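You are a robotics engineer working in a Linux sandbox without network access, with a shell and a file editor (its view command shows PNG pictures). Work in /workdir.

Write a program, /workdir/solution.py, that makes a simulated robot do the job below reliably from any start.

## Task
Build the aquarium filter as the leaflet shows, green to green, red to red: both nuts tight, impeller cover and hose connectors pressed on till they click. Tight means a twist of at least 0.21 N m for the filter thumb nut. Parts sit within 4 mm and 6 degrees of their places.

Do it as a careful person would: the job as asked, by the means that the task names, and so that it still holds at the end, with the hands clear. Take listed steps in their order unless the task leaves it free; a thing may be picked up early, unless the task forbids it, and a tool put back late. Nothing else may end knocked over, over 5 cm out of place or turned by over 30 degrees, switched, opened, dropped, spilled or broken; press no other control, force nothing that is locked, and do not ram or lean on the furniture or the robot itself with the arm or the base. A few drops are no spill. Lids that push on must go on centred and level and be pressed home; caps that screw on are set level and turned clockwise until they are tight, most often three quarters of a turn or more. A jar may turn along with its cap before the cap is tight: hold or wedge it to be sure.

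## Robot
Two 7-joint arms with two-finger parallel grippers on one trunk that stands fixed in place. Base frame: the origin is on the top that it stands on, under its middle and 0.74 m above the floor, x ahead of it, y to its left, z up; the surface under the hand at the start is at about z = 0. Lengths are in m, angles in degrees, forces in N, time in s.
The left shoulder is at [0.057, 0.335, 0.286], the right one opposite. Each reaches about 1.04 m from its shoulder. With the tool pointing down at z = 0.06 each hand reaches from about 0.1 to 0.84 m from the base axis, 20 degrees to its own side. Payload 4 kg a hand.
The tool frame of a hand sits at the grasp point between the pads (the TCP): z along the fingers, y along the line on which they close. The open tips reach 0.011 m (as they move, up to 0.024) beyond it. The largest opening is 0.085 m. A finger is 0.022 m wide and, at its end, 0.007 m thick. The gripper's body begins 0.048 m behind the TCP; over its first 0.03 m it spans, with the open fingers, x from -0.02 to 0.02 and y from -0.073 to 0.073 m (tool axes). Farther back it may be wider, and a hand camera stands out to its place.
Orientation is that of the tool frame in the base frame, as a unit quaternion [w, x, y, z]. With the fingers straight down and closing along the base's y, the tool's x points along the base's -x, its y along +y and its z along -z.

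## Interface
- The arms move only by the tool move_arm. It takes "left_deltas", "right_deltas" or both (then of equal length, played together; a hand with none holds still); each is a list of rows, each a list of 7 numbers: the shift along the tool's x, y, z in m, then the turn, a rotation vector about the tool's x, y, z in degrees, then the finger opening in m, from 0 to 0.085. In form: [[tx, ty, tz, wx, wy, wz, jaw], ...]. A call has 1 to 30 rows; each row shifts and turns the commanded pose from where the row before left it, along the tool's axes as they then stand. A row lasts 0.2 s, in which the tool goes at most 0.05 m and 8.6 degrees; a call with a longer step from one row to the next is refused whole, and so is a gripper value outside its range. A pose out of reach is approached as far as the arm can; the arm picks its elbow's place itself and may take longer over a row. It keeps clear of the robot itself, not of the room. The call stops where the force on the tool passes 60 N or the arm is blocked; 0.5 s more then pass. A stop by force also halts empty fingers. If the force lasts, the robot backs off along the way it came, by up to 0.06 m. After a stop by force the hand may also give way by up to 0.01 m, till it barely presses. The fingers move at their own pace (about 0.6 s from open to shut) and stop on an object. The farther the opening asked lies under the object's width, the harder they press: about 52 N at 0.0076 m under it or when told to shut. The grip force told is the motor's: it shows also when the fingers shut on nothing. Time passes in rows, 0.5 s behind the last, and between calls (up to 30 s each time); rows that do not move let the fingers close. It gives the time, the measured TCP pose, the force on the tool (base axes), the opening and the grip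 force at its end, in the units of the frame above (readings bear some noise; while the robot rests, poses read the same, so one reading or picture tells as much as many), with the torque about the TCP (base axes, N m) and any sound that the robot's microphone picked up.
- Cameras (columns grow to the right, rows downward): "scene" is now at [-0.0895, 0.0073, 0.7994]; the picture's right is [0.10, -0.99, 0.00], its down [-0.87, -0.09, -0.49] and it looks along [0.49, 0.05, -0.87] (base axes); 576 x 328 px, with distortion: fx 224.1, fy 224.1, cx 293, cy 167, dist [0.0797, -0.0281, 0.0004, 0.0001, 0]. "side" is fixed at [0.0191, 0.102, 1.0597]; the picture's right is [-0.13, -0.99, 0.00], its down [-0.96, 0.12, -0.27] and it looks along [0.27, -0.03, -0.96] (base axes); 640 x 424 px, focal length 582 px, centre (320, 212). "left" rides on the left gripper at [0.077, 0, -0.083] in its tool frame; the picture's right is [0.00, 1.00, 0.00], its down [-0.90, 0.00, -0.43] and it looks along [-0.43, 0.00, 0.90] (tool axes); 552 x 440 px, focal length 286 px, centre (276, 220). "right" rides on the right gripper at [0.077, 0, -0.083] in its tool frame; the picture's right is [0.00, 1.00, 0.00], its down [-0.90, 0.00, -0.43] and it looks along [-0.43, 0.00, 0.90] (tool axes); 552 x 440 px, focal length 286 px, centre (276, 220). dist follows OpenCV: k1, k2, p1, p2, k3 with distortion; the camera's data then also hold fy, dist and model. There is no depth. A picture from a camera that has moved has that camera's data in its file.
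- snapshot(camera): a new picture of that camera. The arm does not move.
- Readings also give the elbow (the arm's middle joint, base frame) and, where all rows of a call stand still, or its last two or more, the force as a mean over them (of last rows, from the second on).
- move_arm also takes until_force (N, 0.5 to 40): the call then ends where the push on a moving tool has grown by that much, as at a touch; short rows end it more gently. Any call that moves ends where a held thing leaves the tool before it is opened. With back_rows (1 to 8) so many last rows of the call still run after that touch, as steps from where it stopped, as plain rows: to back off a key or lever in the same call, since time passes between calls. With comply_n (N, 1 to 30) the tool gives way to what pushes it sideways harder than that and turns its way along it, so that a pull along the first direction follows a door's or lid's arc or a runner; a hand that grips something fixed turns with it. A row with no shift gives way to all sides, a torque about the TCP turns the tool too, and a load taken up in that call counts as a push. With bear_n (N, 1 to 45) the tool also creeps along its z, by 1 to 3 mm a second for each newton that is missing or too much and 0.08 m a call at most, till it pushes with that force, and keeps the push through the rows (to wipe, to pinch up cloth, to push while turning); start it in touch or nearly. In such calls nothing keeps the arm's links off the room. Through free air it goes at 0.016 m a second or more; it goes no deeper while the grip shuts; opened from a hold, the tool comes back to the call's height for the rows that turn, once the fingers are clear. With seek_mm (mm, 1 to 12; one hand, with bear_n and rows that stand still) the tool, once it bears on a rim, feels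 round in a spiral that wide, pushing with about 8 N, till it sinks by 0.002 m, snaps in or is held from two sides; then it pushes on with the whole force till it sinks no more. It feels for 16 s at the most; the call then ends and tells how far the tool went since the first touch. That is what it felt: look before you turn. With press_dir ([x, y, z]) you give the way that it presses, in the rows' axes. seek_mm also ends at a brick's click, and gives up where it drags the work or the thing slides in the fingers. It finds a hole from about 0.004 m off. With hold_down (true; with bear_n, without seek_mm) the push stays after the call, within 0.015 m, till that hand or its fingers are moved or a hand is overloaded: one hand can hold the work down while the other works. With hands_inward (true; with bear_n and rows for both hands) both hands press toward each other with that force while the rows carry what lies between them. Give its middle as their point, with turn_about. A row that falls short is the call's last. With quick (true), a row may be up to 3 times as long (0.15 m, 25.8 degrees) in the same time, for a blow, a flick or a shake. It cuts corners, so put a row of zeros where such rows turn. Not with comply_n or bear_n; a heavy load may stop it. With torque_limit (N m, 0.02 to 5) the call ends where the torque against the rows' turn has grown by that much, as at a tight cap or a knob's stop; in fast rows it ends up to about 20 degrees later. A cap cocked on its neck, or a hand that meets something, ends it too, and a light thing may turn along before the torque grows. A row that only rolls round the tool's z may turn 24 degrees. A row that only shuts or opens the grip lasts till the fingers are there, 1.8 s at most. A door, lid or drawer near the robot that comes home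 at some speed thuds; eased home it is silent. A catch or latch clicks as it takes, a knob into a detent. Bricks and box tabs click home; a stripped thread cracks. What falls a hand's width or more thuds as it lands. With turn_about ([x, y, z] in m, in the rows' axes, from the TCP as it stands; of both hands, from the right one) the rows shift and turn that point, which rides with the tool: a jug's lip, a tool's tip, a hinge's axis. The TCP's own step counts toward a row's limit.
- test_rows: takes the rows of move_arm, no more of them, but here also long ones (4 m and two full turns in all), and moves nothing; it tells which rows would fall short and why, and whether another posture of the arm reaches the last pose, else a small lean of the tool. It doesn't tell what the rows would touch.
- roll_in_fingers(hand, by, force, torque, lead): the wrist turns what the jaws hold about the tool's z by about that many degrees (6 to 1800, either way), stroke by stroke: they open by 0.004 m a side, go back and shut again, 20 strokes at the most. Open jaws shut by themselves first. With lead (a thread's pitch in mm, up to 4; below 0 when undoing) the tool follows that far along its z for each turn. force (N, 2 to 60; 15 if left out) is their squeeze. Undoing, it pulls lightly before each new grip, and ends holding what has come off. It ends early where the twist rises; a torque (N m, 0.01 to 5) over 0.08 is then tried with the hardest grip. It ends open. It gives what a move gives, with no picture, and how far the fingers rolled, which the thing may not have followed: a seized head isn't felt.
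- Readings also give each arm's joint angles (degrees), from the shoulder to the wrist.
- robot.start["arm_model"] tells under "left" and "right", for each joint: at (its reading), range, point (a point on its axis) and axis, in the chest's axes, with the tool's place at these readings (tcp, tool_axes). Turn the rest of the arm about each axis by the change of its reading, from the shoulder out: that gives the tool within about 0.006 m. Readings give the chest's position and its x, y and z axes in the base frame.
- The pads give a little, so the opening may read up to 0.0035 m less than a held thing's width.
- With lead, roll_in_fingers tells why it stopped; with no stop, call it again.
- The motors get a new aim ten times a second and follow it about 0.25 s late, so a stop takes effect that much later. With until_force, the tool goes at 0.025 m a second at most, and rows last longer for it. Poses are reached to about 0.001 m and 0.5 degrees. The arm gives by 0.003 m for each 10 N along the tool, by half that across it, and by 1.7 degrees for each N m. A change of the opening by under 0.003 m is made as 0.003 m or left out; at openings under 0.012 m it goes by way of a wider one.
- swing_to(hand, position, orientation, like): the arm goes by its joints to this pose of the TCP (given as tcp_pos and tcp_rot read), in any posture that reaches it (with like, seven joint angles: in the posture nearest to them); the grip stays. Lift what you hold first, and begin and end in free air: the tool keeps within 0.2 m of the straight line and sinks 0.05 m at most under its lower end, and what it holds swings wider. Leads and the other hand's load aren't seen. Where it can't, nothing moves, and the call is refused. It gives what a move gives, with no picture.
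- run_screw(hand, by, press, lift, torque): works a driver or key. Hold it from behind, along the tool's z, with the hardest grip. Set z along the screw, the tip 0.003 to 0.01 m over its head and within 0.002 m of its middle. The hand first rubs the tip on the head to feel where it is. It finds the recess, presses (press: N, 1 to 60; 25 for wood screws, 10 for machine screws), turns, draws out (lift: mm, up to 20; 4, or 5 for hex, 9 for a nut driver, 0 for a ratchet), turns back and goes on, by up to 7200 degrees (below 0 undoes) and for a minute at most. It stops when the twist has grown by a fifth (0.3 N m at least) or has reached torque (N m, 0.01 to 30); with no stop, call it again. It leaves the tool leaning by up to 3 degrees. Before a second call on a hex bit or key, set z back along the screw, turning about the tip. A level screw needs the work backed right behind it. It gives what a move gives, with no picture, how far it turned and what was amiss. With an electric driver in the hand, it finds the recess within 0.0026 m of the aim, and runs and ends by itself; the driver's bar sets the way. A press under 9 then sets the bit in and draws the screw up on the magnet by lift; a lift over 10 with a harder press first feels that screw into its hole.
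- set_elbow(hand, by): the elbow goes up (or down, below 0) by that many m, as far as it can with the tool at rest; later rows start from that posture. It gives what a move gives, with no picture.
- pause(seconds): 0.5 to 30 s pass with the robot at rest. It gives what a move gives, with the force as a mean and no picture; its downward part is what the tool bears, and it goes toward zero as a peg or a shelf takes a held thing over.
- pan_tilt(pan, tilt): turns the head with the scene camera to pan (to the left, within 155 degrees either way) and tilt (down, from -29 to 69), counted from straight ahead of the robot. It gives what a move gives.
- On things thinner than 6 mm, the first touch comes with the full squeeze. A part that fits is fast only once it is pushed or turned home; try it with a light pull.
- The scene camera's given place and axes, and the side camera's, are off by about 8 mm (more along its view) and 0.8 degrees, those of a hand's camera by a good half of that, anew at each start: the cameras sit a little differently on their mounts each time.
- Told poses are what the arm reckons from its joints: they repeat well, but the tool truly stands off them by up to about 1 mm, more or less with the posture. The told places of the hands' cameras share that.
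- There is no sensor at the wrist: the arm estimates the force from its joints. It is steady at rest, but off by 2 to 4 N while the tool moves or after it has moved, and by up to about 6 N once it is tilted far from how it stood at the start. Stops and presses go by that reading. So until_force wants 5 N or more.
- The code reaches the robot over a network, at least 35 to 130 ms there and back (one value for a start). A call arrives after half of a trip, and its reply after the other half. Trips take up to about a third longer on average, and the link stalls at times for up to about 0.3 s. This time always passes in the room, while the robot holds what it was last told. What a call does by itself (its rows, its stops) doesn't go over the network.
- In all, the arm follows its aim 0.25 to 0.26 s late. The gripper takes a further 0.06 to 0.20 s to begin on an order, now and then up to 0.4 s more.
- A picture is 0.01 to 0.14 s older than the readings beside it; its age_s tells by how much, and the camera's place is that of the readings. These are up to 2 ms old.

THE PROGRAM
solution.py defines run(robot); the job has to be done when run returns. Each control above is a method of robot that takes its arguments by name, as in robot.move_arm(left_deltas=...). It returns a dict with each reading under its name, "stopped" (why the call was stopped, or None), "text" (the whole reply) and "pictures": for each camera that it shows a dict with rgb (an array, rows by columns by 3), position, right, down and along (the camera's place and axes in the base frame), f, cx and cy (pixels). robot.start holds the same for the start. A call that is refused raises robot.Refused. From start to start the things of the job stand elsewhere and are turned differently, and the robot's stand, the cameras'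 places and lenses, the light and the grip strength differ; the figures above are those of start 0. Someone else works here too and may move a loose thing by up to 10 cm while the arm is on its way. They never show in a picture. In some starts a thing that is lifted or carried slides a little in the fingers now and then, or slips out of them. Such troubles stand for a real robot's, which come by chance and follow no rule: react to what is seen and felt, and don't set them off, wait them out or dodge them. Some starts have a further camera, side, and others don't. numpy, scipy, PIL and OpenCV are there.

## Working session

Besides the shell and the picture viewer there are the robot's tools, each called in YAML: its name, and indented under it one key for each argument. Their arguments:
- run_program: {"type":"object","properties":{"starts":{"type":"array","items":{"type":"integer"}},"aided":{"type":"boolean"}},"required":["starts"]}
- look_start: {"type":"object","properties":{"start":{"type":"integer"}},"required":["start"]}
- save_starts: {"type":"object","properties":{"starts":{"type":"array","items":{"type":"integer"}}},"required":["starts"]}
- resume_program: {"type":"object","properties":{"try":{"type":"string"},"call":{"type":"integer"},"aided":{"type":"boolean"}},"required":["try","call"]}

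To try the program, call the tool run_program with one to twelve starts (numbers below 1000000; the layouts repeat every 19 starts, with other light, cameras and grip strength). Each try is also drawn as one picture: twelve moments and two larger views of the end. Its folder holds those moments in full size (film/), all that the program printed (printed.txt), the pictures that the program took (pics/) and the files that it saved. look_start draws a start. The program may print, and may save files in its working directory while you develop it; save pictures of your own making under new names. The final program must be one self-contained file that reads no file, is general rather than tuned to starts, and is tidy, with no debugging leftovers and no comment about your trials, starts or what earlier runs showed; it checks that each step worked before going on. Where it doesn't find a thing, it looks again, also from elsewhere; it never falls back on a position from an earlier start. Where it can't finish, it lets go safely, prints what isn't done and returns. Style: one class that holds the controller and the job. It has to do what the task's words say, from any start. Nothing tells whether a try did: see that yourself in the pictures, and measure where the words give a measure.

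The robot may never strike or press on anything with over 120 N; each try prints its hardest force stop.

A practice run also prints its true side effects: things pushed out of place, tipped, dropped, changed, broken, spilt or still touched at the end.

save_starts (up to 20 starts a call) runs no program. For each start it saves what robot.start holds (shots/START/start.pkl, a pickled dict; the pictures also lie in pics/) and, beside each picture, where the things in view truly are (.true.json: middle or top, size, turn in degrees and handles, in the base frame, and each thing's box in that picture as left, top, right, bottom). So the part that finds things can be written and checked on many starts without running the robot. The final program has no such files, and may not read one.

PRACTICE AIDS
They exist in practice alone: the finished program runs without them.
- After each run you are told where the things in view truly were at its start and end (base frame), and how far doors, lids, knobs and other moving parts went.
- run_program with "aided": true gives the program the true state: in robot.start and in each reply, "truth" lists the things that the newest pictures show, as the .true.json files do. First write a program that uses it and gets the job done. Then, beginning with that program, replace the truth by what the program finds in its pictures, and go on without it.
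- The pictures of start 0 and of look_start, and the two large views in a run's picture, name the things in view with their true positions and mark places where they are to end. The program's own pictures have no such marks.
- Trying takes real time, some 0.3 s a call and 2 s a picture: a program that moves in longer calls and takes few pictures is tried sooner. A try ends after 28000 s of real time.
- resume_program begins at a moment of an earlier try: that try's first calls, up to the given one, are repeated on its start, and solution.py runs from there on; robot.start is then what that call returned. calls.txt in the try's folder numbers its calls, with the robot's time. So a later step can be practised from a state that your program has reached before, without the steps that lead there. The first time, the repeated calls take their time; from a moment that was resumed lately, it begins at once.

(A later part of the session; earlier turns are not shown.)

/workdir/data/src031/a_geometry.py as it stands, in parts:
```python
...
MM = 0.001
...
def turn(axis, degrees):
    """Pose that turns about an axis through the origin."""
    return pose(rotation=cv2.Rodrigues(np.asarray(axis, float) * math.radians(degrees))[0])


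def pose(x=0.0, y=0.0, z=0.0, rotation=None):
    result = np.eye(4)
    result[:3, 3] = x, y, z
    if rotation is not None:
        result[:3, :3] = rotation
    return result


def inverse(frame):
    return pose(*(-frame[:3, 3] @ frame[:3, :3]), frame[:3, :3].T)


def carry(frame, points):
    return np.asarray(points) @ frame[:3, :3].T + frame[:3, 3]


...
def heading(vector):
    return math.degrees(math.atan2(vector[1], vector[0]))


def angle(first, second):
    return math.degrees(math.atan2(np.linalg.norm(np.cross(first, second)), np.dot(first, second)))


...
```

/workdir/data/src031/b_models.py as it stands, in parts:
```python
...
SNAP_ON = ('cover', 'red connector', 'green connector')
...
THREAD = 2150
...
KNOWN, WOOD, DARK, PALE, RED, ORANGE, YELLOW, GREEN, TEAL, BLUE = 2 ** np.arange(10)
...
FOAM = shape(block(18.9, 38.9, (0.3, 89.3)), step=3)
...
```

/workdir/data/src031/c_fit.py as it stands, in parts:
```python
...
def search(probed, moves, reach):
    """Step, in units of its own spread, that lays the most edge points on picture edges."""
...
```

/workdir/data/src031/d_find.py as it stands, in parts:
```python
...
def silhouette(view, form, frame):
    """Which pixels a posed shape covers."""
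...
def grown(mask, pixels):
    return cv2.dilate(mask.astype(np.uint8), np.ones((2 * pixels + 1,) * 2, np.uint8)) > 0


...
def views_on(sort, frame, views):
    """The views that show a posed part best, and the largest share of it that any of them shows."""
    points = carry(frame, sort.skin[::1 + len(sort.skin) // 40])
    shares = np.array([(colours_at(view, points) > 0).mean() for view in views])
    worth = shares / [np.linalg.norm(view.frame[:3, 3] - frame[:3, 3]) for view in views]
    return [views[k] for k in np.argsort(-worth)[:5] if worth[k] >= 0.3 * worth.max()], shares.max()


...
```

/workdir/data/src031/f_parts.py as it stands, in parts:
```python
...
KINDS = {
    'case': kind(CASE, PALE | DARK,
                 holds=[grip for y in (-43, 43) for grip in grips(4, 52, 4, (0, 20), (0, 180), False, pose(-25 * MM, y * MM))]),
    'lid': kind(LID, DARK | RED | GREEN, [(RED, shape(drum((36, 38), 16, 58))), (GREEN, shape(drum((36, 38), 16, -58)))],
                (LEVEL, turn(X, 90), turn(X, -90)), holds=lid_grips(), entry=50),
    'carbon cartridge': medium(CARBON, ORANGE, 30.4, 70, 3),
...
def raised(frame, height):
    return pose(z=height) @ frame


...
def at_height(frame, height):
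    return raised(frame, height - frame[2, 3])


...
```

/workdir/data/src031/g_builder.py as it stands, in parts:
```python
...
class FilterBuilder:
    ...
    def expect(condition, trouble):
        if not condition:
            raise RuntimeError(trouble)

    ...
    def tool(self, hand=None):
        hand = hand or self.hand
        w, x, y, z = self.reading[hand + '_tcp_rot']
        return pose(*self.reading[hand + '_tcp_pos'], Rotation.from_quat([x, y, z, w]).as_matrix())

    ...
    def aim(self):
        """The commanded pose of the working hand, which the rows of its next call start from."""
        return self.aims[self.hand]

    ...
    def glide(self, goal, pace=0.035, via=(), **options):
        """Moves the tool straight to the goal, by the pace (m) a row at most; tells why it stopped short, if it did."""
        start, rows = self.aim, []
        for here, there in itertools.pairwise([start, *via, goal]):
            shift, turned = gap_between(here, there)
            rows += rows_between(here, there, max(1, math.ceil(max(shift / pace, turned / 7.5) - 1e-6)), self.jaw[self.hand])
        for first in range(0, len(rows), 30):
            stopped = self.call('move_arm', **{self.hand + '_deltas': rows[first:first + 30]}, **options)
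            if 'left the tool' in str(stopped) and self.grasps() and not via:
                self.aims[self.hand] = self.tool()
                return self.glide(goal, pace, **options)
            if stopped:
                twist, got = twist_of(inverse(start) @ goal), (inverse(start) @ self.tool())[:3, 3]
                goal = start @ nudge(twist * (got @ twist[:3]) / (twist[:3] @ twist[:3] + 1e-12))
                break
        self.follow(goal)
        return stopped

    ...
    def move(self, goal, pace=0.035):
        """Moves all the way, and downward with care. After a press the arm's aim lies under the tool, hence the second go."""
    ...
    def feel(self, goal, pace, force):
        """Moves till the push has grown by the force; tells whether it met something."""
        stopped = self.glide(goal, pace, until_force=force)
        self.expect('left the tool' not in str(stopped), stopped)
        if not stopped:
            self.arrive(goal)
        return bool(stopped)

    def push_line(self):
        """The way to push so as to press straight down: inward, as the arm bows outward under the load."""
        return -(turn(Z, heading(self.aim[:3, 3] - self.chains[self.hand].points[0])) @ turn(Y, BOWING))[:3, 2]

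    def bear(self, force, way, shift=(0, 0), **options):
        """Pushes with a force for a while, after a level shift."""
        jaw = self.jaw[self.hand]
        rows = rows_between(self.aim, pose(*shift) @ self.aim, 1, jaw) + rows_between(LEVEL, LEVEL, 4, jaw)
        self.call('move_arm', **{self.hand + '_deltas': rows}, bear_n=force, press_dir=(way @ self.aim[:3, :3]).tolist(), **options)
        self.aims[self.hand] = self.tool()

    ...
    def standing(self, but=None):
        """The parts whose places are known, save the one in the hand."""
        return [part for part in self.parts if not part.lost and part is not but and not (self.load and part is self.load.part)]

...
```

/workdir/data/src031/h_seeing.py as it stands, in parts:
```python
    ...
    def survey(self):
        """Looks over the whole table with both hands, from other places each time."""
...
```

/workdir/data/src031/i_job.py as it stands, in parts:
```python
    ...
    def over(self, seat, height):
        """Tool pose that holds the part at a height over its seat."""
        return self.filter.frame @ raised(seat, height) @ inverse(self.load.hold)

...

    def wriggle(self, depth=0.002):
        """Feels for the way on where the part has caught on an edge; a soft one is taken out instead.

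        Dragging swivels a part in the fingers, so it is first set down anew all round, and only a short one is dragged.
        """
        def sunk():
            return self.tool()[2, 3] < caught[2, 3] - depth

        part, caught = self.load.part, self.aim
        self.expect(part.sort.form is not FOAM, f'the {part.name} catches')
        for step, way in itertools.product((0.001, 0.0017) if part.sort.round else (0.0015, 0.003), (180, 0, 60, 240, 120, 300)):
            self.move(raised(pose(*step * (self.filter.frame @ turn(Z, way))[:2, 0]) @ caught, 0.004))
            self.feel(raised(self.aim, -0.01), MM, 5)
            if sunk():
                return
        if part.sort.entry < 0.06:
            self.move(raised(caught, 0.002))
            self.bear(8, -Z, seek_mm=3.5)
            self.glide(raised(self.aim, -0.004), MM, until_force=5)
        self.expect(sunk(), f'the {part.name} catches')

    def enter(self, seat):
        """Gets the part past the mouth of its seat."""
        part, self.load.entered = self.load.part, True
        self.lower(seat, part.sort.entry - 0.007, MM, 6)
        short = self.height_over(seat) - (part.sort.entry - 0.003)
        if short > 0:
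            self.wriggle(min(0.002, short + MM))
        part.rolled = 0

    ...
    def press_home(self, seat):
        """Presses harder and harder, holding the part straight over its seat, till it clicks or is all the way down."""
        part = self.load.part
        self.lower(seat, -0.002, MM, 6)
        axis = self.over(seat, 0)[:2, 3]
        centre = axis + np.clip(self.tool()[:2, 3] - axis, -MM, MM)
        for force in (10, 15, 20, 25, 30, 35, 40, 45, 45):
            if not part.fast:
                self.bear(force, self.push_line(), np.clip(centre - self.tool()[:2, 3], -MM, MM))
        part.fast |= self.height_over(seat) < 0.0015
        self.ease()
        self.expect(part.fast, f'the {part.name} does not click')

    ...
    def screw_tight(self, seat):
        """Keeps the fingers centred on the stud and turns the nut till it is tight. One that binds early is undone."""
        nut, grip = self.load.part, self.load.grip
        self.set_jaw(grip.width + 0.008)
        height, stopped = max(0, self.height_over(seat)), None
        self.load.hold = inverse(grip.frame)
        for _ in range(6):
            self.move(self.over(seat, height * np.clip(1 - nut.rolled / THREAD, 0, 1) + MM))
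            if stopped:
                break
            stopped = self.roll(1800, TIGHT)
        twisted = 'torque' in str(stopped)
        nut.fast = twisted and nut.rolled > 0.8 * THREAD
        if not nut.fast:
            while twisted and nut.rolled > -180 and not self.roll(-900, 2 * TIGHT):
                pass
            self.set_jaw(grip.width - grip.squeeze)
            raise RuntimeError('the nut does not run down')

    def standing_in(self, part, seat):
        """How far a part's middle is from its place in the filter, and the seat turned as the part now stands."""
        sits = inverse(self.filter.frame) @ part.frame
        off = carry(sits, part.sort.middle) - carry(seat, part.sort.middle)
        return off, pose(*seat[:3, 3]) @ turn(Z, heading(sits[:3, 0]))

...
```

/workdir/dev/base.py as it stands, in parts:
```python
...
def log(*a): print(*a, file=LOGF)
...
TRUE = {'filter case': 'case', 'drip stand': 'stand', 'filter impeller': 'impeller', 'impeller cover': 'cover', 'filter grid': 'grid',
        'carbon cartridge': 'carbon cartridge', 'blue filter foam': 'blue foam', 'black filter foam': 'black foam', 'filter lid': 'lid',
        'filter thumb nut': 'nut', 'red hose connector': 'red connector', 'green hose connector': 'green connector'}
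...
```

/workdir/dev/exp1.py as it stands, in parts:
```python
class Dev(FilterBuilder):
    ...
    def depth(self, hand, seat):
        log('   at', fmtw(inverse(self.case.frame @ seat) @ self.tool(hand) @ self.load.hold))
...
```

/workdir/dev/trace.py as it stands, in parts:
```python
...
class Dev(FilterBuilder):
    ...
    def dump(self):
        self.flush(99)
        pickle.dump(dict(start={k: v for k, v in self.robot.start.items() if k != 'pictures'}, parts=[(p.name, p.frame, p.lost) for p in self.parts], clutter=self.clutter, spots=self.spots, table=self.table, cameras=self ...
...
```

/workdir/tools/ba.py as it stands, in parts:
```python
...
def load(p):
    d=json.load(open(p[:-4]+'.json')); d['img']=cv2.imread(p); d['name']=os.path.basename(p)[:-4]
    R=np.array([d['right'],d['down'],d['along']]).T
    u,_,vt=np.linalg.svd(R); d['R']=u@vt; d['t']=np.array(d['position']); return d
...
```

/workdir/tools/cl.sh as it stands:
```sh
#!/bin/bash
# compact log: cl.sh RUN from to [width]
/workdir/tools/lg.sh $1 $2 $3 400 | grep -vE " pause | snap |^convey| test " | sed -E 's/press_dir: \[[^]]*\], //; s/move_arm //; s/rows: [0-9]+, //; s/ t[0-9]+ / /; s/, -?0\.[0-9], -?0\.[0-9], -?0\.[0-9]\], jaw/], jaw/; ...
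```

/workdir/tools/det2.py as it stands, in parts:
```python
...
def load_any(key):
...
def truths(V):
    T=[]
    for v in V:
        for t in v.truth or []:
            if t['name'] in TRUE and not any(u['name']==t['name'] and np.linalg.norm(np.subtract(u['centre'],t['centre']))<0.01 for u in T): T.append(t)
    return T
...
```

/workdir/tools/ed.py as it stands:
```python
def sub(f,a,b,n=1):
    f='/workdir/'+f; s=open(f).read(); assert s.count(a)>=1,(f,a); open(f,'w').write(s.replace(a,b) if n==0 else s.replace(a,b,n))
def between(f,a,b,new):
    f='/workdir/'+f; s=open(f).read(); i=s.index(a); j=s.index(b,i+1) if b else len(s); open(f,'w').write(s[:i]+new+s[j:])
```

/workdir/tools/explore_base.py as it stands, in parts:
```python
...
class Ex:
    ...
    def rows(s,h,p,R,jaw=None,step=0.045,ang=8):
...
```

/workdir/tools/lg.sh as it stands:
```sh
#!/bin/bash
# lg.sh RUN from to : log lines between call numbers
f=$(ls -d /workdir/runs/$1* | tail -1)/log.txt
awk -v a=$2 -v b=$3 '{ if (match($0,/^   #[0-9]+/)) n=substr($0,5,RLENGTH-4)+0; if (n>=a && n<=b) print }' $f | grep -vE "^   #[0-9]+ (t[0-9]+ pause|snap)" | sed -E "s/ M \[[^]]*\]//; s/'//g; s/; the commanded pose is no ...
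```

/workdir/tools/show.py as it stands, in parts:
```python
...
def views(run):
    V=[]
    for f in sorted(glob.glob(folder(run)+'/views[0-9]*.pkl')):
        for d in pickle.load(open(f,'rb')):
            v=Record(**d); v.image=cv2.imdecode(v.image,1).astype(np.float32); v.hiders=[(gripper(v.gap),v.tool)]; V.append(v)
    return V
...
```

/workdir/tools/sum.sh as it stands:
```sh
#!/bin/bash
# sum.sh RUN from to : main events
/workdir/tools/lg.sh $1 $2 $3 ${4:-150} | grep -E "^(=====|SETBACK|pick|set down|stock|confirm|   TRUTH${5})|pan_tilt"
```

```bash
cd /workdir; tools/cl.sh 031_start179 670 676 190;  tools/cl.sh 031_start179 701 710 170 | grep -v ^at; cd tools; cat > t.py <<'E'
import re,glob,sys
for f in sorted(sum([glob.glob('/workdir/runs/%s*/log.txt'%r) for r in sys.argv[1:]],[])):
    s=open(f).read(); fin=re.search(r'FINAL.*',s); out=[]
    for name in ('cover','red c','green'):
        m=re.search(r'===== '+name+r'(.*?)(=====|\nEND)',s,re.S)
        if not m or not fin: continue
        b=m.group(1); t=re.search(name+r'\([^)]* t(\d+)\)',fin.group(0))
        out.append('%s h%-2d %s t%s'%(name[:3],len(re.findall(r"'until_force': 5,",b)),'SEEK' if 'seek_mm' in b else '    ',t and t.group(1)))
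    print(f[14:26],' | '.join(out))
E
cp t.py hops.py; python3 hops.py 027 030 031
```

```text
load red connector score 0.61 fill 0.69 n 65 tries 2 change (-0.17 0.01 0.22 | 0.14 0.35 0.00) ERR 0.7 -1.7 2.0 tilt 1/1
track case score 0.74 fill 0.99 n 250 (0.18 0.29 -0.59 | -0.02 -0.00 0.08) [203.8 -161.4 -0.6 yaw -103.6 tilt 0.2] ERR -0.3 -0.2 -0.6 tilt 0/0 
#672 l {u12 [-0.1 -0.2 25.8] jaw: 5.0} -> [189.7 -216.9 171.0] F [0.9 -1.1 2.1] gap 15.5 35N   
load red connector score 0.66 fill 0.76 n 65 tries 1 change (-0.07 0.06 0.08 | -0.02 0.05 -0.00) ERR -0.2 -1.5 2.3 tilt 1/1
track case score 0.71 fill 0.99 n 218 (-0.17 -0.16 -0.54 | -0.02 -0.00 -0.03) [203.7 -161.2 -0.5 yaw -103.6 tilt 0.2] ERR -0.4 0.0 -0.5 tilt 0/0 
#675 l {[-0.2 -0.0 3.9] jaw: 5.0} -> [190.0 -217.4 167.2] F [0.7 -1.1 2.5] gap 15.5 35N   
at (-0.92 -0.11 14.47 | -0.20 0.52 0.05)
#676 l {u6 [-0.2 -0.0 11.0] jaw: 5.0} -> [190.0 -217.6 161.6] F [0.2 -1.8 2.1] gap 15.5 35N STOP 
at (-1.10 -0.05 8.87 | -0.20 0.52 0.05)
#701 l {[-0.0 -1.7 1.4] jaw: 5.0} -> [190.3 -217.7 164.3] F [0.4 -1.9 1.8] gap 15.5 35N   
#702 l {b8 seek_mm: 3.5 [0.0 0.0 0.0] jaw: 5.0} -> [189.2 -214.3 157.8] F [0.5 -1.8 10.6] gap 15.2 36N  the left tool went since the first touch: [-0.0011 0.0033 -0.0042]
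#703 l {u5 [-0.1 -0.0 4.0] jaw: 5.0} -> [189.2 -214.2 157.8] F [0.8 -5.0 -0.2] gap 15.2 36N STOP 
#704 l {u6 [-0.2 -0.0 7.1] jaw: 5.0} -> [189.2 -214.1 157.8] F [0.8 -5.1 0.2] gap 15.2 36N STOP 
#705 l {b10 [1.0 0.3 0.0] jaw: 5.0} -> [189.3 -214.1 157.8] F [1.6 -4.7 9.0] gap 15.2 36N   
#706 l {b15 [0.9 0.4 0.0] jaw: 5.0} -> [189.1 -213.9 157.8] F [2.1 -5.3 15.0] gap 15.2 36N   
#707 l {b20 [1.0 0.2 0.0] jaw: 5.0} -> [189.1 -213.8 157.7] F [2.0 -3.9 20.0] gap 15.2 36N   
#708 l {b25 [1.0 0.2 0.0] jaw: 5.0} -> [189.1 -213.9 155.9] F [1.7 -3.1 22.4] gap 15.2 36N   
#710 l {[3.5 0.2 -8.6] jaw: 5.0} -> [189.3 -214.7 154.9] F [2.9 -1.9 17.3] gap 15.2 36N   
027_start119 cov h0       t0 | red h13 SEEK t1 | gre h0       t0
027_start120 cov h0       t0 | red h13 SEEK t1 | gre h13 SEEK t1
027_start121 cov h0       t0 | red h13 SEEK t3 | gre h13 SEEK t2
027_start122 cov h0       t0 | red h0       t1 | gre h13 SEEK t1
027_start123 cov h0       t0
027_start128 cov h0       t0 | red h3       t0 | gre h13 SEEK t0
030_start152 cov h0       t0 | red h8       t0 | gre h2       t0
030_start153 cov h0       t0 | red h3       t0 | gre h3       t0
030_start154 cov h1       t0 | red h13 SEEK t0 | gre h2       t1
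030_start155 cov h0       t0 | red h4       t1 | gre h13 SEEK t0
030_start156 cov h1       t0 | red h1       t0 | gre h13 SEEK t1
030_start157 cov h0       t0 | red h0       t0 | gre h13 SEEK t1
030_start160 cov h0       t0 | red h7       t0 | gre h13 SEEK t0
030_start163 cov h0       t0 | red h0       t0 | gre h13 SEEK t1
030_start164 cov h4       t0 | red h0       t0 | gre h1       t1
030_start165 cov h0       t0 | red h3       t0 | gre h0       t0
030_start168 cov h0       t0 | red h2       t1 | gre h13 SEEK t3
030_start169 cov h0       t0 | red h0       t0 | gre h0       t1
031_start158 cov h0       t0 | red h0       t1 | gre h0       t1
031_start159 cov h0       t0 | red h5       t1 | gre h3       t1
031_start161 cov h0       t0 | red h1       t0 | gre h1       t2
031_start162 cov h0       t0 | red h13 SEEK t1 | gre h1       t0
031_start166 cov h0       t0 | red h2       t0 | gre h2       t1
031_start167 cov h0       t0 | red h13 SEEK t1 | gre h3       t0
031_start170 cov h0       t0 | red h4       t0 | gre h4       t1
031_start173 cov h0       t0 | red h12      t1 | gre h12      t1
031_start175 cov h0       t0 | red h4       t1 | gre h1       t1
031_start179 cov h0       t0 | red h13 SEEK t6 | gre h1       t1
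031_start182 cov h0       t0 | red h1       t1 | gre h13 SEEK t6
031_start184 cov h3       t0 | red h0       t1 | gre h0       t2
```

```bash
cd /workdir/tools; cat > t.py <<'E'
import re,glob,sys,collections
C=collections.defaultdict(list)
for f in sorted(sum([glob.glob('/workdir/runs/%s*/log.txt'%r) for r in ('027','028','030','031')],[])):
    s=open(f).read()
    for m in re.finditer(r'===== (\w+)(.*?)(?======|\nEND)',s,re.S):
        b=m.group(2); n=len(re.findall(r"'until_force': 5,",b))
        if n: C[m.group(1)].append('%s:%d%s'%(f[23:26],n,'S'*b.count('seek_mm')))
for k,v in C.items():
    if k not in ('red','green'): print(k,v)
E
python3 t.py; cd ..; tools/sum.sh 031_start184 520 800 150 "|track nut|load" | head -90
```

```text
nut ['119:1', '121:2', '155:4', '160:1', '164:5', '165:2', '168:5', '169:1', '162:1', '166:1', '167:3', '167:4', '175:4']
lid ['121:4', '152:6', '156:1', '160:13S', '168:3', '169:13S', '159:3', '161:5', '167:3', '170:1', '173:12', '182:13S']
cover ['139:5', '154:1', '156:1', '164:4', '184:3']
grid ['154:3', '161:1']
carbon ['155:2', '160:1', '169:1', '179:1']
load nut score 0.57 fill 0.99 n 68 tries 1 change (-0.06 0.03 0.01 | -0.03 0.23 0.00) ERR -0.8 -1.1 0.2 tilt 0/0
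   TRUTH #532 filter thumb nut now [0.322, -0.36, 0.115] 124.0 0 was [0.345, -0.661, 0.009]
===== nut #534
pick nut left lean 90 w27 cost 2.0 cpu 172
track nut score 0.43 fill 0.87 n 80 (-0.08 1.87 -3.83 | 1.12 -0.52 -0.00) [447.9 575.9 13.7 yaw -6.3 tilt 90.7] ERR 134.3 934.6 -101.4 tilt 91/0 BAD f
SETBACK #540 the nut lies the other way round
stock 0s
pick nut left lean 75 w27 cost 1.6 cpu 175
track nut score 0.48 fill 0.78 n 72 (0.00 -18.34 -2.80 | -0.00 0.72 -0.00) [471.0 555.0 13.6 yaw -5.8 tilt 88.7] ERR 140.5 916.1 -101.2 tilt 89/0 BAD 
SETBACK #559 the nut lies the other way round
stock 0s
pick nut left lean 90 w27 cost 5.4 cpu 179
track nut score 0.46 fill 0.93 n 81 (-0.32 0.92 -3.81 | 4.43 -1.49 -0.29) [448.5 575.5 13.9 yaw -7.9 tilt 95.3] ERR 134.9 934.5 -101.9 tilt 95/0 BAD f
SETBACK #578 the nut lies the other way round
stock 5s nut [469.9 574.5 12.3 yaw 176.3 tilt 83.3] ERR 139.4 935.0 -101.8 tilt 83/0 BAD;
stock 4s nut [471.2 572.2 12.3 yaw 169.9 tilt 83.1] ERR 140.9 933.6 -101.7 tilt 83/0 BAD;
pick nut left lean 15 rough cost 2.2 cpu 197
track nut score 0.59 fill 0.72 n 71 (-0.32 1.95 -4.02 | -3.14 2.60 0.37) [474.9 569.6 12.1 yaw 173.7 tilt 85.7] ERR 144.4 930.5 -102.3 tilt 86/0 BAD f
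SETBACK #666 the nut lies the other way round
stock 0s
pick nut left lean 15 rough cost 2.4 cpu 203
track nut score 0.44 fill 0.99 n 74 (-0.22 -3.87 -4.85 | 2.96 0.15 -0.13) [448.4 578.0 13.5 yaw -6.0 tilt 92.5] ERR 134.9 937.1 -101.9 tilt 93/0 BAD f
track nut score 0.41 fill 0.96 n 93 (-0.06 0.97 -0.12 | -0.76 1.40 0.03) [448.2 577.0 13.4 yaw -6.6 tilt 91.1] ERR 134.6 936.0 -101.7 tilt 91/0 BAD 
SETBACK #690 the nut is not where it was
stock 4s nut [451.6 576.9 13.5 yaw -10.2 tilt 92.9] ERR 137.9 935.3 -102.0 tilt 93/0 BAD;
stock 4s nut [453.6 575.7 13.8 yaw 173.5 tilt 91.7] ERR 139.9 933.8 -101.5 tilt 92/0 BAD;
pick nut left lean 30 rough cost 2.7 cpu 218
track nut score 0.37 fill 0.99 n 88 (0.16 6.84 -3.83 | 4.29 2.53 0.13) [451.4 583.3 13.7 yaw 166.7 tilt 94.2] ERR 137.5 940.8 -102.0 tilt 94/0 BAD 
SETBACK #738 the nut is not where it was
stock 4s nut [451.3 576.4 13.8 yaw 171.9 tilt 93.0] ERR 137.6 934.7 -101.7 tilt 93/0 BAD;
stock 5s nut [453.8 575.5 13.8 yaw 170.6 tilt 96.7] ERR 140.1 933.9 -102.3 tilt 97/0 BAD;
pick nut left lean 30 rough cost 3.2 cpu 234
track nut score 0.57 fill 0.99 n 86 (0.27 1.03 0.03 | 3.78 -4.46 0.45) [454.0 576.5 13.5 yaw 165.4 tilt 92.2] ERR 140.2 934.4 -101.9 tilt 92/0 BAD fli
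track nut score 0.47 fill 0.93 n 94 (0.05 -1.94 -5.18 | -8.22 -1.48 -0.29) [448.5 575.9 13.9 yaw 179.5 tilt 90.8] ERR 134.9 935.0 -101.2 tilt 91/0 BAD
   TRUTH #792 fountain auger now [0.464, 0.509, 0.011] 6.0 90 was [0.451, 0.508, 0.012]
   TRUTH #793 fountain auger now [0.464, 0.509, 0.041] 6.0 90 was [0.464, 0.509, 0.011]
set down [583.4 182.2 14.0 yaw -60.5 tilt 90.8] anywhere
   TRUTH #797 fountain auger now [0.62, 0.291, 0.225] 97.0 90 was [0.464, 0.509, 0.041]
   TRUTH #798 fountain auger now [0.634, 0.229, 0.105] 126.0 90 was [0.62, 0.291, 0.225]
   TRUTH #799 fountain auger now [0.634, 0.23, 0.017] 126.0 90 was [0.634, 0.229, 0.105]
   TRUTH #800 fountain auger now [0.634, 0.23, 0.013] 126.0 90 was [0.634, 0.23, 0.017]
```

```bash
cd /workdir; grep -E "^(stock|=====|SETBACK|pick|set down)|TRUTH.*nut" runs/031_start184/log.txt | cut -c1-330 | head -32; echo ...; tools/sum.sh 031_start184 800 930 200 | head -20
```

```text
===== get_ready #0
stock 36s case [286.9 -251.1 0.0 yaw -90.0 tilt 0.0] ERR 1.9 -1.1 -0.0 tilt 0/0; lid [424.8 -357.8 0.0 yaw -80.4 tilt 0.0] ERR -4.2 -1.8 -0.3 tilt 0/0 BAD; carbon cartridge [381.3 -130.8 0.0 yaw 25.8 tilt 0.0] ERR -1.7 -0.8 -0.0 tilt 0/0; blue foam [138.8 66.3 -0.3 yaw -132.3 tilt 0.0] ERR -0.2 -1.6 -0.5 tilt 0/0; black foam [40
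===== make_room #58
pick nut left lean 0 rough cost 2.3 cpu 45
set down [452.4 583.7 13.3 yaw -27.3 tilt 84.2] anywhere
stock 4s nut [452.0 577.3 13.3 yaw -15.9 tilt 84.6] ERR 300.2 1152.1 5.1 tilt 85/0 BAD;
stock 5s nut [453.8 575.6 13.8 yaw 174.4 tilt 90.4] ERR 302.1 1151.0 4.7 tilt 90/0 BAD;
pick case left lean 0 w4 cost 1.2 cpu 96
pick green connector left lean 15 w48 cost 5.8 cpu 101
set down [490.6 76.4 15.7 yaw -87.7 tilt 100.8] anywhere
SETBACK #151 stopped in row 4 (left hand): the held thing left the tool; the commanded pose is now the measured one
stock 5s green connector [513.1 62.8 15.8 yaw -80.1 tilt 100.7] ERR -0.9 0.0 0.3 tilt 101/101;
stock 2s green connector [513.9 62.9 15.8 yaw -79.3 tilt 101.2] ERR -0.3 0.1 0.1 tilt 101/101;
===== impeller #185
pick impeller right lean 0 fits cost 2.3 cpu 111
===== cover #218
pick cover right lean 45 w44 cost 1.4 cpu 114
set down [280.0 -500.0 0.0 yaw 90.0 tilt 0.0] 
pick cover right lean 0 fits cost 2.8 cpu 115
===== grid #280
pick grid left lean 0 fits cost 1.8 cpu 118
===== grid #312
pick grid left lean 0 fits cost 1.4 cpu 122
===== carbon cartridge #343
pick carbon cartridge left lean 0 fits cost 1.3 cpu 126
===== blue foam #374
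pick blue foam left lean 0 fits cost 3.0 cpu 129
===== black foam #405
pick black foam left lean 0 fits cost 1.3 cpu 133
===== lid #436
pick lid right lean 0 fits cost 3.0 cpu 137
SETBACK #442 the lid is not where it was
...
stock 5s nut [573.5 199.2 13.8 yaw 123.2 tilt 90.1] ERR 255.3 551.6 -101.3 tilt 90/0 BAD;
stock 4s nut LOST;
stock 6s nut [155.0 -580.9 0.0 yaw 0.0 tilt 0.0] ERR -5.0 -3.9 -0.5 tilt 0/0 BAD;
stock 2s nut [159.4 -577.1 0.0 yaw 0.0 tilt 0.0] ERR -0.6 -0.1 -0.5 tilt 0/0;
pick nut right lean 0 fits cost 3.2 cpu 254
```

```bash
cd /workdir; grep -m1 "^stock" runs/031_start184/log.txt | tr ';' '\n' | grep -E "nut|cover"; tools/sum.sh 031_start184 58 110 170 "|track" | head; cat tools/sv.py tools/at.py; cat tools/det2.py; cd tools; python3 - <<'E'
import pickle,glob
for f in sorted(glob.glob('/workdir/runs/031_start184/views[0-9]*.pkl'))[:3]:
    print([ (d['n'],d['hand'][0]) for d in pickle.load(open(f,'rb'))])
E
```

```text
 cover [161.7 -413.9 0.0 yaw -180.0 tilt 0.0] ERR 1.7 0.1 -0.5 tilt 0/0
 nut [341.3 -662.7 0.0 yaw -0.0 tilt 0.0] ERR -3.6 -1.7 -0.5 tilt 0/0 BAD
 nut [445.7 797.1 13.8 yaw 179.0 tilt 90.5] ERR 294.2 1373.8 4.7 tilt 91/0 BAD
stock 36s case [286.9 -251.1 0.0 yaw -90.0 tilt 0.0] ERR 1.9 -1.1 -0.0 tilt 0/0; lid [424.8 -357.8 0.0 yaw -80.4 tilt 0.0] ERR -4.2 -1.8 -0.3 tilt 0/0 BAD; carbon cartrid
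===== make_room #58
pick nut left lean 0 rough cost 2.3 cpu 45
track nut score 0.56 fill 0.89 n 84 (-0.06 3.05 5.92 | -2.36 -5.39 0.02) [451.7 800.0 13.8 yaw -0.5 tilt 85.1] ERR 300.2 1377.0 5.5 tilt 85/0 BAD flip 0.02
track nut score 0.43 fill 0.99 n 101 (-0.58 0.63 -6.66 | -3.42 -0.91 0.29) [445.0 800.6 13.8 yaw 2.7 tilt 84.2] ERR 293.4 1378.1 5.6 tilt 84/0 BAD flip 0.05
   TRUTH #68 fountain auger now [0.481, 0.734, 0.012] 19.0 90 was [0.457, 0.73, 0.011]
   TRUTH #69 fountain auger now [0.481, 0.734, 0.043] 19.0 90 was [0.481, 0.734, 0.012]
set down [452.4 583.7 13.3 yaw -27.3 tilt 84.2] anywhere
   TRUTH #71 fountain auger now [0.45, 0.508, 0.108] -12.0 89 was [0.481, 0.734, 0.043]
   TRUTH #72 fountain auger now [0.45, 0.508, 0.017] -12.0 89 was [0.45, 0.508, 0.108]
# survey of a run, offline
from lib import *
import show
_src=open('/workdir/dev/base.py').read(); exec(_src[_src.index('def fmt('):_src.index('class Spy')])
def survey_views(run):
    st=show.load(run); b=FilterBuilder(Record(start=st['start'])); V=[]
    for f in sorted(glob.glob(show.folder(run)+'/views[0-9]*.pkl'))[:2]:
        for d in pickle.load(open(f,'rb')):
            v=Record(**d)
            if v.tool[2,3]>0.41 and v.n<66: v.image=cv2.imdecode(v.image,1).astype(np.float32); V.append(v)
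    return b,V[:18]
PAL={0:(0,0,0),KNOWN:(90,0,90),WOOD:(90,150,200),DARK:(60,60,60),PALE:(230,230,230),BLUE:(255,80,0),GREEN:(0,200,0),TEAL:(170,170,0),RED:(0,0,255),ORANGE:(0,120,255),YELLOW:(0,255,255)}
def paint(c):
    o=np.zeros(c.shape+(3,),np.uint8)
    for k,x in PAL.items(): o[c==k]=x
    return o
# builder in the state of a run at picture n
from st import *
def raw(run):
    for f in sorted(glob.glob(show.folder(run)+'/views[0-9]*.pkl')):
        for d in pickle.load(open(f,'rb')): yield d
def at(run,n):
    st=show.load(run); b=FilterBuilder(Record(start=st['start'])); b.spots,b.cameras=st['spots'],st['cameras']; b.table=st.get('table',b.table)
    d=min(raw(run),key=lambda d:abs(d['n']-n)); b.clutter=d['clutter']; left=list(d['state']); keep=[]; b.hand=d['hand']
    for p in b.parts:
        k=next((k for k,q in enumerate(left) if q[0]==p.name),None)
        if k is not None: _,p.frame,p.lost=left.pop(k); keep.append(p)
    for name,x,z in LEAFLET[:len(b.parts)-len(keep)]: b.filter.sort=with_part(b.filter.sort,KINDS[name],pose(x*MM,0,z*MM))
    b.parts=keep; b.seat=d['seat']; b.truth=d['truth']; return b
# survey detection scores on all recorded surveys: true part's score, and the best wrong one
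from sv import *
import time, re
def load_any(key):
    if key.startswith('010'):
        d=pickle.load(open(glob.glob(f'/workdir/runs/{key}/survey.pkl')[-1],'rb')); b=FilterBuilder(Record(start=d['start'])); V=[]
        for e in d['views']:
            v=Record(**e); v.image=cv2.imdecode(v.image,1).astype(np.float32)
            v.body=np.concatenate([b.mast(),b.pedestals()]+[beads(forward(b.chains[h],v.joints[h])[1][1:6],0.05) for h in HANDS]); V.append(v)
        return b,V
    return survey_views(key)

_src=open('/workdir/dev/base.py').read(); exec(_src[_src.index('TRUE = {'):_src.index('class Spy')])
def truths(V):
    T=[]
    for v in V:
        for t in v.truth or []:
            if t['name'] in TRUE and not any(u['name']==t['name'] and np.linalg.norm(np.subtract(u['centre'],t['centre']))<0.01 for u in T): T.append(t)
    return T
if __name__=='__main__':
  for key in sys.argv[1:]:
    b,V=load_any(key); b.tour=lambda hand,goals:[v for v in V if v.hand==hand]; out=[]; _hunt=core.hunt
    def spy(sort,views,*a):
        f=_hunt(sort,views,*a); out.append((sort,f)); return f
    core.hunt=spy; t0=time.process_time(); b.survey(); core.hunt=_hunt; T=truths(V); txt=''
    for p,(s,f) in zip(b.parts,out):
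        if not f: txt+=' %s:LOST'%p.name[:5]; continue
        c=carry(f.frame,s.middle if p.name not in('case','stand') else [0,0,0.06 if p.name=='case' else 0.013]); e=min([np.linalg.norm(c-t['centre'])/MM for t in T if TRUE[t['name']]==p.name],default=-1)
        txt+=' %s %.2f/%.0f%s'%(p.name[:3],f.score,e,'!!!' if e>5 else '')
    print(key[4:],txt,'%.0fs'%(time.process_time()-t0),flush=True)
[(6, 'r'), (9, 'r'), (12, 'r'), (15, 'r'), (18, 'r'), (21, 'r'), (24, 'r'), (27, 'r'), (30, 'r'), (34, 'l')]
[(37, 'l'), (40, 'l'), (43, 'l'), (46, 'l'), (49, 'l'), (52, 'l'), (55, 'l'), (58, 'l'), (62, 'l'), (65, 'l')]
[(80, 'l'), (83, 'l'), (86, 'l'), (89, 'l'), (93, 'l'), (99, 'l'), (104, 'l'), (109, 'l'), (117, 'l'), (120, 'l')]
```

```bash
cd /workdir/tools; export OMP_NUM_THREADS=1; python3 show.py 031_start184 3 0.8 -62 65 -93; cat > t.py <<'E'
from det2 import *
_b=core.best_of; ALL=[]
def spy(m): m=list(m); ALL[:]=m; return _b(m)
core.best_of=spy
for key in sys.argv[1:]:
    b,V=load_any(key); b.tour=lambda hand,goals:[v for v in V if v.hand==hand]; _hunt=core.hunt
    def sp(sort,views,*a):
        f=_hunt(sort,views,*a)
        if sort is KINDS['nut']:
            print('--')
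            for m in sorted(ALL,key=lambda m:-m.worth)[:6]: print((m.frame[:3,3]/MM).round(),'tilt %.0f s%.2f f%.2f h%.2f n%d w%.2f'%(angle(m.frame[:3,2],Z),m.score,m.fill,m.halo,m.count,m.worth),m.there)
        return f
    core.hunt=sp; b.survey(); core.hunt=_hunt
E
python3 t.py 031_start184
```

```text
--
[ 341. -663.    0.] tilt 0 s0.70 f0.98 h0.02 n142 w1.15 True
[446. 797.  14.] tilt 91 s0.63 f0.99 h0.06 n94 w1.05 True
[465. 797.  14.] tilt 89 s0.61 f1.00 h0.06 n89 w1.03 True
[ 156. -581.    0.] tilt 0 s0.56 f0.98 h0.04 n138 w1.00 True
[459. 797.  17.] tilt 179 s0.53 f0.98 h0.04 n127 w0.97 True
[454. 796.   0.] tilt 0 s0.55 f0.94 h0.05 n82 w0.95 True
--
[446. 797.  14.] tilt 91 s0.63 f0.99 h0.06 n94 w1.05 True
[465. 797.  14.] tilt 89 s0.61 f1.00 h0.06 n89 w1.03 True
[445. 752.  14.] tilt 90 s0.60 f0.97 h0.09 n133 w1.01 True
[465. 756.  14.] tilt 89 s0.59 f0.98 h0.08 n120 w1.01 True
[ 156. -581.    0.] tilt 0 s0.56 f0.98 h0.04 n138 w1.00 True
[459. 797.  17.] tilt 179 s0.53 f0.98 h0.04 n127 w0.97 True
```

View /workdir/view/a.png

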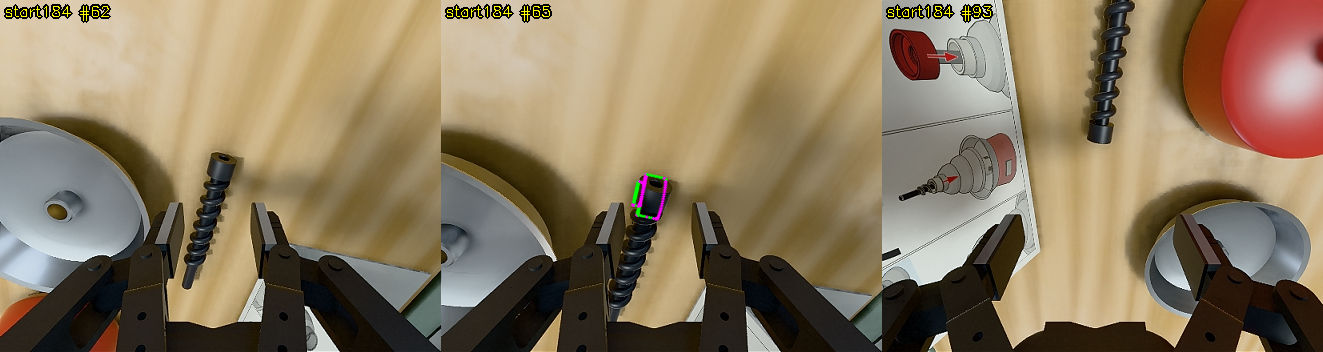

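```bash
cd /workdir/tools; export OMP_NUM_THREADS=1; cat > det3.py <<'E'
# all survey candidates with truth flags -> /tmp/cand_KEY.pkl
from det2 import *
_b=core.best_of; ALL=[]
def spy(m): m=list(m); ALL[:]=m; return _b(m)
core.best_of=spy
def light(sort,frame,views):
    masks=[silhouette(v,sort.form,frame)>0 for v in views]
    a=np.concatenate([v.image[m&(v.colours>0)] for v,m in zip(views,masks)]); r=np.concatenate([v.image[grown(m,8)&~grown(m,2)&(v.colours>0)] for v,m in zip(views,masks)])
    return np.median(a,0)/np.median(r,0) if len(a) and len(r) else np.zeros(3)
for key in sys.argv[1:]:
    b,V=load_any(key); b.tour=lambda hand,goals:[v for v in V if v.hand==hand]; _hunt=core.hunt; T=truths(V); out=[]
    def sp(sort,views,*a):
        f=_hunt(sort,views,*a); name=[k for k,s in KINDS.items() if s is sort][0]; rows=[]
        for m in ALL:
            c=carry(m.frame,sort.middle if name not in('case','stand') else [0,0,0.06 if name=='case' else 0.013]); e=min([np.linalg.norm(c-t['centre'])/MM for t in T if TRUE[t['name']]==name],default=-1)
            rows.append(dict(e=e,c=c,tilt=angle(m.frame[:3,2],Z),s=m.score,f=m.fill,h=m.halo,n=m.count,w=m.worth,there=m.there,chosen=m is f,light=light(sort,m.frame,views_on(sort,m.frame,views)[0]) if sort.colours==PALE else None,
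               far=min([np.linalg.norm((p.frame-m.frame)[:2,3]) for p in b.standing()],default=0)))
        out.append((name,rows)); return f
    core.hunt=sp; b.survey(); core.hunt=_hunt; pickle.dump(out,open('/tmp/cand_%s.pkl'%key,'wb'))
E
K=($(ls ../runs | grep -E "^(027|030|031)")); (python3 det3.py ${K[@]:0:15} & python3 det3.py ${K[@]:15}; wait) > /tmp/det3.log 2>&1 &
sleep 1; cat > e.py <<'E'
from ed import *
between('src/i_job.py','    def wriggle(','    def enter(','''    def wriggle(self, depth=0.002):
        """Feels for the way on where the part has caught on an edge; a soft one is taken out instead.

        Dragging would swivel the part in the fingers, so it is set down anew along a spiral till it sinks by the depth.
        """
        part, caught, edge = self.load.part, self.aim, self.aim[2, 3]
        for count in range(2, 2 if part.sort.form is FOAM else 48):
            aside = (0.35 if part.sort.round else 0.5) * MM * math.sqrt(count) * turn(Z, 137.5 * count)[:2, 0]
            self.move(raised(pose(*aside) @ at_height(caught, edge), 0.004))
            self.feel(raised(self.aim, -0.01), MM, 5)
            if self.tool()[2, 3] < edge - depth:
                return
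            if part.name in SNAP_ON:
                edge = max(edge, self.tool()[2, 3])
        raise RuntimeError(f'the {part.name} catches')

''')
between('src/i_job.py','        self.load.hold = inverse(grip.frame)\n        for _ in range(6):','            if stopped:\n                break\n            stopped = self.roll','''        self.load.hold = inverse(grip.frame)
        for _ in range(6):
            turned = pose(*seat[:3, 3]) @ turn(Z, heading((inverse(self.filter.frame) @ self.aim @ self.load.hold)[:3, 0]))
            self.move(self.over(turned, height * np.clip(1 - nut.rolled / THREAD, 0, 1) + MM))
''')
sub('src/g_builder.py','''    def bear(self, force, way, shift=(0, 0), **options):
        """Pushes with a force for a while, after a level shift."""''','''    def bear(self, force, shift):
        """Presses down with a force for a while, after a level shift."""''')
sub('src/g_builder.py','''bear_n=force, press_dir=(way @ self.aim[:3, :3]).tolist(), **options)''','''bear_n=force, press_dir=(self.push_line() @ self.aim[:3, :3]).tolist())''')
sub('src/i_job.py','self.bear(force, self.push_line(), np.clip','self.bear(force, np.clip')
E
sleep 5; cd ..; for a in "030_start160" "030_start169" "031_start182" "031_start173"; do awk '/^===== lid/{p=1} /^===== nut/{p=0} p' runs/$a/log.txt | grep -E "^(load|track case|at |SETBACK)|seek" | tail -n +4 | sed -E 's/score.*ERR/ERR/; s/.*seek.*went/SEEK/' | awk '/^at/{gsub(/[()]/,""); if($4<60 && $4>30) printf "(%s %s %s) ",$2,$3,$4; next} {printf "\n%s ", substr($0,1,70)}' | cut -c1-900; echo; done
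```

```text
load lid ERR -0.3 0.1 -0.6 tilt 0/0 
track case ERR 0.3 1.0 -1.1 tilt 0/0  
SEEK since the first touch': [-0.0034, 0.0022, -0.0035]} 
track case ERR -0.2 0.6 -1.1 tilt 0/0  


track case ERR 0.7 1.1 -0.6 tilt 0/0  
load lid ERR 0.5 1.3 0.6 tilt 1/1 
track case ERR 0.4 1.1 -0.6 tilt 0/0  
SEEK since the first touch': [-0.0013, -0.0012, -0.0251]} 
track case ERR 0.3 0.9 -0.5 tilt 0/0  


load lid ERR 0.2 -0.1 0.2 tilt 0/0 
track case ERR 0.0 0.3 -0.6 tilt 0/0  
SEEK since the first touch': [-0.0009, 0.0, -0.0257]} 
track case ERR -0.0 -0.9 -0.6 tilt 0/0  


load lid ERR 0.5 -0.3 -0.1 tilt 0/0 
track case ERR -0.5 0.1 -1.0 tilt 0/0  
track case ERR -0.9 0.2 -0.4 tilt 0/0  
```

```bash
cd /workdir/tools; cat > e.py <<'E'
from ed import *
between('src/i_job.py','    def wriggle(','    def enter(','''    def wriggle(self, depth=0.002):
        """Feels for the way on where the part has caught on an edge, till it sinks by the depth; a soft one is taken out instead.

        Dragging swivels most parts in the fingers, so they are set down anew along a spiral, and only the lid is then dragged.
        """
        part, caught, edge = self.load.part, self.aim, self.aim[2, 3]
        self.expect(part.sort.form is not FOAM, f'the {part.name} catches')
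        for count in range(2, 50):
            aside = 0.36 * MM * math.sqrt(count) * turn(Z, 137.5 * count)[:2, 0]
            self.move(pose(*aside) @ at_height(caught, edge + 0.004))
            self.feel(raised(self.aim, -0.01), MM, 5)
            if self.tool()[2, 3] < edge - depth:
                return
            if part.name in SNAP_ON:
                edge = max(edge, self.tool()[2, 3])
        if part.name == 'lid':
            self.move(raised(caught, 0.002))
            self.bear(8, -Z, seek_mm=3.5)
            self.glide(raised(self.aim, -0.004), MM, until_force=5)
        self.expect(self.tool()[2, 3] < edge - depth, f'the {part.name} catches')

''')
between('src/i_job.py','        self.load.hold = inverse(grip.frame)\n        for _ in range(6):','            if stopped:\n                break\n            stopped = self.roll','''        self.load.hold = inverse(grip.frame)
        for _ in range(6):
            nut.frame = self.aim @ self.load.hold
            self.move(self.over(self.standing_in(nut, seat)[1], height * np.clip(1 - nut.rolled / THREAD, 0, 1) + MM))
''')
E
python3 e.py; cd ..; tools/cl.sh 031_start161 300 330 200 | grep -v "^at" | cut -c1-200| head -40
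```

```text
#300 l {[0.1 0.2 -14.8] jaw: 36.0} -> [299.6 -119.4 214.0] F [1.1 -0.2 -1.2] gap 44.2 46N   
load lid score 0.71 fill 0.94 n 354 tries 1 change (-0.01 0.01 -0.00 | -0.00 0.03 -0.01) ERR 0.4 -0.1 0.4 tilt 0/0
track case score 0.66 fill 0.98 n 324 (0.40 0.13 -0.88 | 0.04 -0.01 0.04) [299.6 -120.9 -0.9 yaw -79.6 tilt 0.2] ERR 0.6 0.3 -0.9 tilt 0/0 
#303 l {u12 [-0.2 -0.3 26.0] jaw: 36.0} -> [299.3 -119.5 188.0] F [0.6 -1.6 -1.8] gap 44.2 45N   
load lid score 0.71 fill 0.94 n 354 tries 1 change (0.01 0.01 0.00 | 0.01 -0.01 -0.01) ERR 0.6 -0.2 0.6 tilt 0/0
track case score 0.63 fill 0.97 n 305 (-0.18 0.30 -0.83 | 0.04 -0.02 0.04) [299.9 -120.7 -0.8 yaw -79.6 tilt 0.2] ERR 0.8 0.5 -0.8 tilt 0/0 
#306 l {[-0.2 0.2 4.0] jaw: 36.0} -> [299.4 -119.8 184.8] F [0.1 -1.0 -2.0] gap 44.2 46N   
#307 l {u6 [-0.1 0.1 11.9] jaw: 36.0} -> [299.8 -120.2 172.7] F [1.4 -1.6 1.1] gap 44.2 46N   
#308 l {u9 [-0.2 0.2 37.8] jaw: 36.0} -> [300.3 -120.8 153.8] F [1.1 -2.8 -1.4] gap 44.2 45N STOP 
#309 l {[0.0 1.5 -4.0] jaw: 36.0} -> [299.7 -119.2 157.4] F [3.4 -1.5 -1.9] gap 44.2 46N   
#310 l {u5 [-0.1 0.1 10.0] jaw: 36.0} -> [299.7 -119.0 147.4] F [2.7 -2.8 0.2] gap 44.2 45N   
#311 l {u9 [-0.1 0.1 12.5] jaw: 36.0} -> [299.4 -119.0 135.5] F [3.9 -1.6 0.5] gap 44.2 46N   
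#312 l {u9 [-0.0 0.0 0.6] jaw: 36.0} -> [299.6 -119.1 135.0] F [3.0 -2.4 1.3] gap 44.2 46N   
#313 l {u6 [-0.0 0.0 7.1] jaw: 36.0} -> [299.1 -119.0 131.7] F [-0.2 0.1 1.4] gap 44.2 46N STOP 
TRUTH #314 filter lid now [0.298 -0.12 0.098] -80.0 0 was [0.446 -0.154 0.028]
#314 l {[0.0 0.0 0.0] jaw: 51.2} -> [299.0 -119.0 131.5] F [-0.4 -1.1 0.2] gap 51.2 0N   
#315 l {[0.2 -0.2 -30.0] jaw: 51.2} -> [298.7 -118.7 162.0] F [1.9 -2.7 2.2] gap 51.2 0N   
#316 l {[0.2 -0.2 -30.0] jaw: 85.0} -> [299.2 -119.1 191.6] F [0.2 -1.6 0.8] gap 85.1 0N   
track case score 0.66 fill 0.75 n 116 (-12.80 9.11 -0.01 | -0.00 -0.00 0.07) [306.5 -106.5 -0.1 yaw -79.5 tilt 0.2] ERR 7.5 14.8 -0.1 tilt 0/0 BAD 
confirm lid lost off [11.5 -9.6  1.8] leeway 0.007 tilt 0.3 ERR 1.1 0.8 1.6 tilt 0/0
SETBACK #318 the lid is not in its place
#320 l {[0.0 -0.1 -8.5] jaw: 85.0} -> [298.7 -119.6 200.1] F [1.6 -1.2 1.7] gap 85.1 0N   
#321 l {[0.0 0.0 0.0] jaw: 85.0} -> [298.8 -118.6 200.3] F [1.8 -2.4 0.5] gap 85.1 0N   
#322 swing_to l {position: [0.278 -0.155 0.32]} -> [277.9 -155.0 320.5] F [0.1 -0.6 0.6] gap 85.1 0N   
#325 swing_to l {position: [0.32 -0.083 0.32]} -> [320.1 -82.7 319.8] F [-0.7 -0.1 2.3] gap 85.1 0N   
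#328 swing_to l {position: [0.336 -0.14 0.32]} -> [335.4 -140.4 319.9] F [-0.6 -0.8 1.8] gap 85.1 0N   
```

```bash
cd /workdir/tools; sleep 420; cat /tmp/det3.log; ls /tmp/cand_* | wc -l
```

```text
24
```

```bash
cd /workdir/tools; sleep 120; cat > t.py <<'E'
import pickle,glob,numpy as np
TL=[];FL=[];far=[]
for f in sorted(glob.glob('/tmp/cand_*.pkl')):
    for name,rows in pickle.load(open(f,'rb')):
        T=[r for r in rows if r['e']<9 and r['there']]; F=[r for r in rows if r['e']>=25 and r['there']]
        t=max(T,key=lambda r:r['w'],default=None); o=max(F,key=lambda r:r['w'],default=None)
        if t: far.append((t['far'],name))
        if t and t['light'] is not None: TL.append(t['light'])
        if t is None or o and o['w']>t['w']-.17:
            g=lambda r:r and 's%.2f f%.2f h%.2f w%.2f far%.2f t%.0f %s'%(r['s'],r['f'],r['h'],r['w'],r['far'],r['tilt'],'' if r['light'] is None else r['light'].round(1))
            print(f[-7:-4],name[:6],g(t),'| FALSE',g(o),o and (o['c'][:2]*1e3).round())
TL=np.array(TL); print(len(TL),TL.min(0),np.quantile(TL,.1,axis=0),np.median(TL,0)); print(sorted(far)[-5:])
E
python3 t.py; ls /tmp/cand_* | wc -l
```

```text
157 nut s0.67 f1.00 h0.00 w1.14 far0.18 t0 [1.3 1.6 2.6] | FALSE s0.60 f0.94 h0.07 w0.98 far0.61 t91 [0.3 0.3 0.4] [361. 950.]
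157 nut s0.63 f0.99 h0.01 w1.09 far0.14 t0 [1.2 1.5 2.3] | FALSE s0.60 f0.94 h0.07 w0.98 far0.61 t91 [0.3 0.3 0.4] [361. 950.]
163 green  None | FALSE None None
182 green  None | FALSE None None
184 nut s0.70 f0.98 h0.02 w1.15 far0.31 t0 [1.2 1.6 2.7] | FALSE s0.63 f0.99 h0.06 w1.05 far0.79 t91 [0.2 0.2 0.3] [454. 797.]
184 nut s0.56 f0.98 h0.04 w1.00 far0.17 t0 [1.1 1.5 2.6] | FALSE s0.63 f0.99 h0.06 w1.05 far0.79 t91 [0.2 0.2 0.3] [454. 797.]
90 [0.9195402 1.1942446 1.9419643] [1.071838  1.377744  2.1514285] [1.1692352 1.5289335 2.5555081]
[(np.float64(0.37838021125748267), 'lid'), (np.float64(0.41499890120343774), 'carbon cartridge'), (np.float64(0.4197478188960871), 'carbon cartridge'), (np.float64(0.42067308638172735), 'carbon cartridge'), (np.float64(0.42173461081482205), 'carbon cartridge')]
30
```

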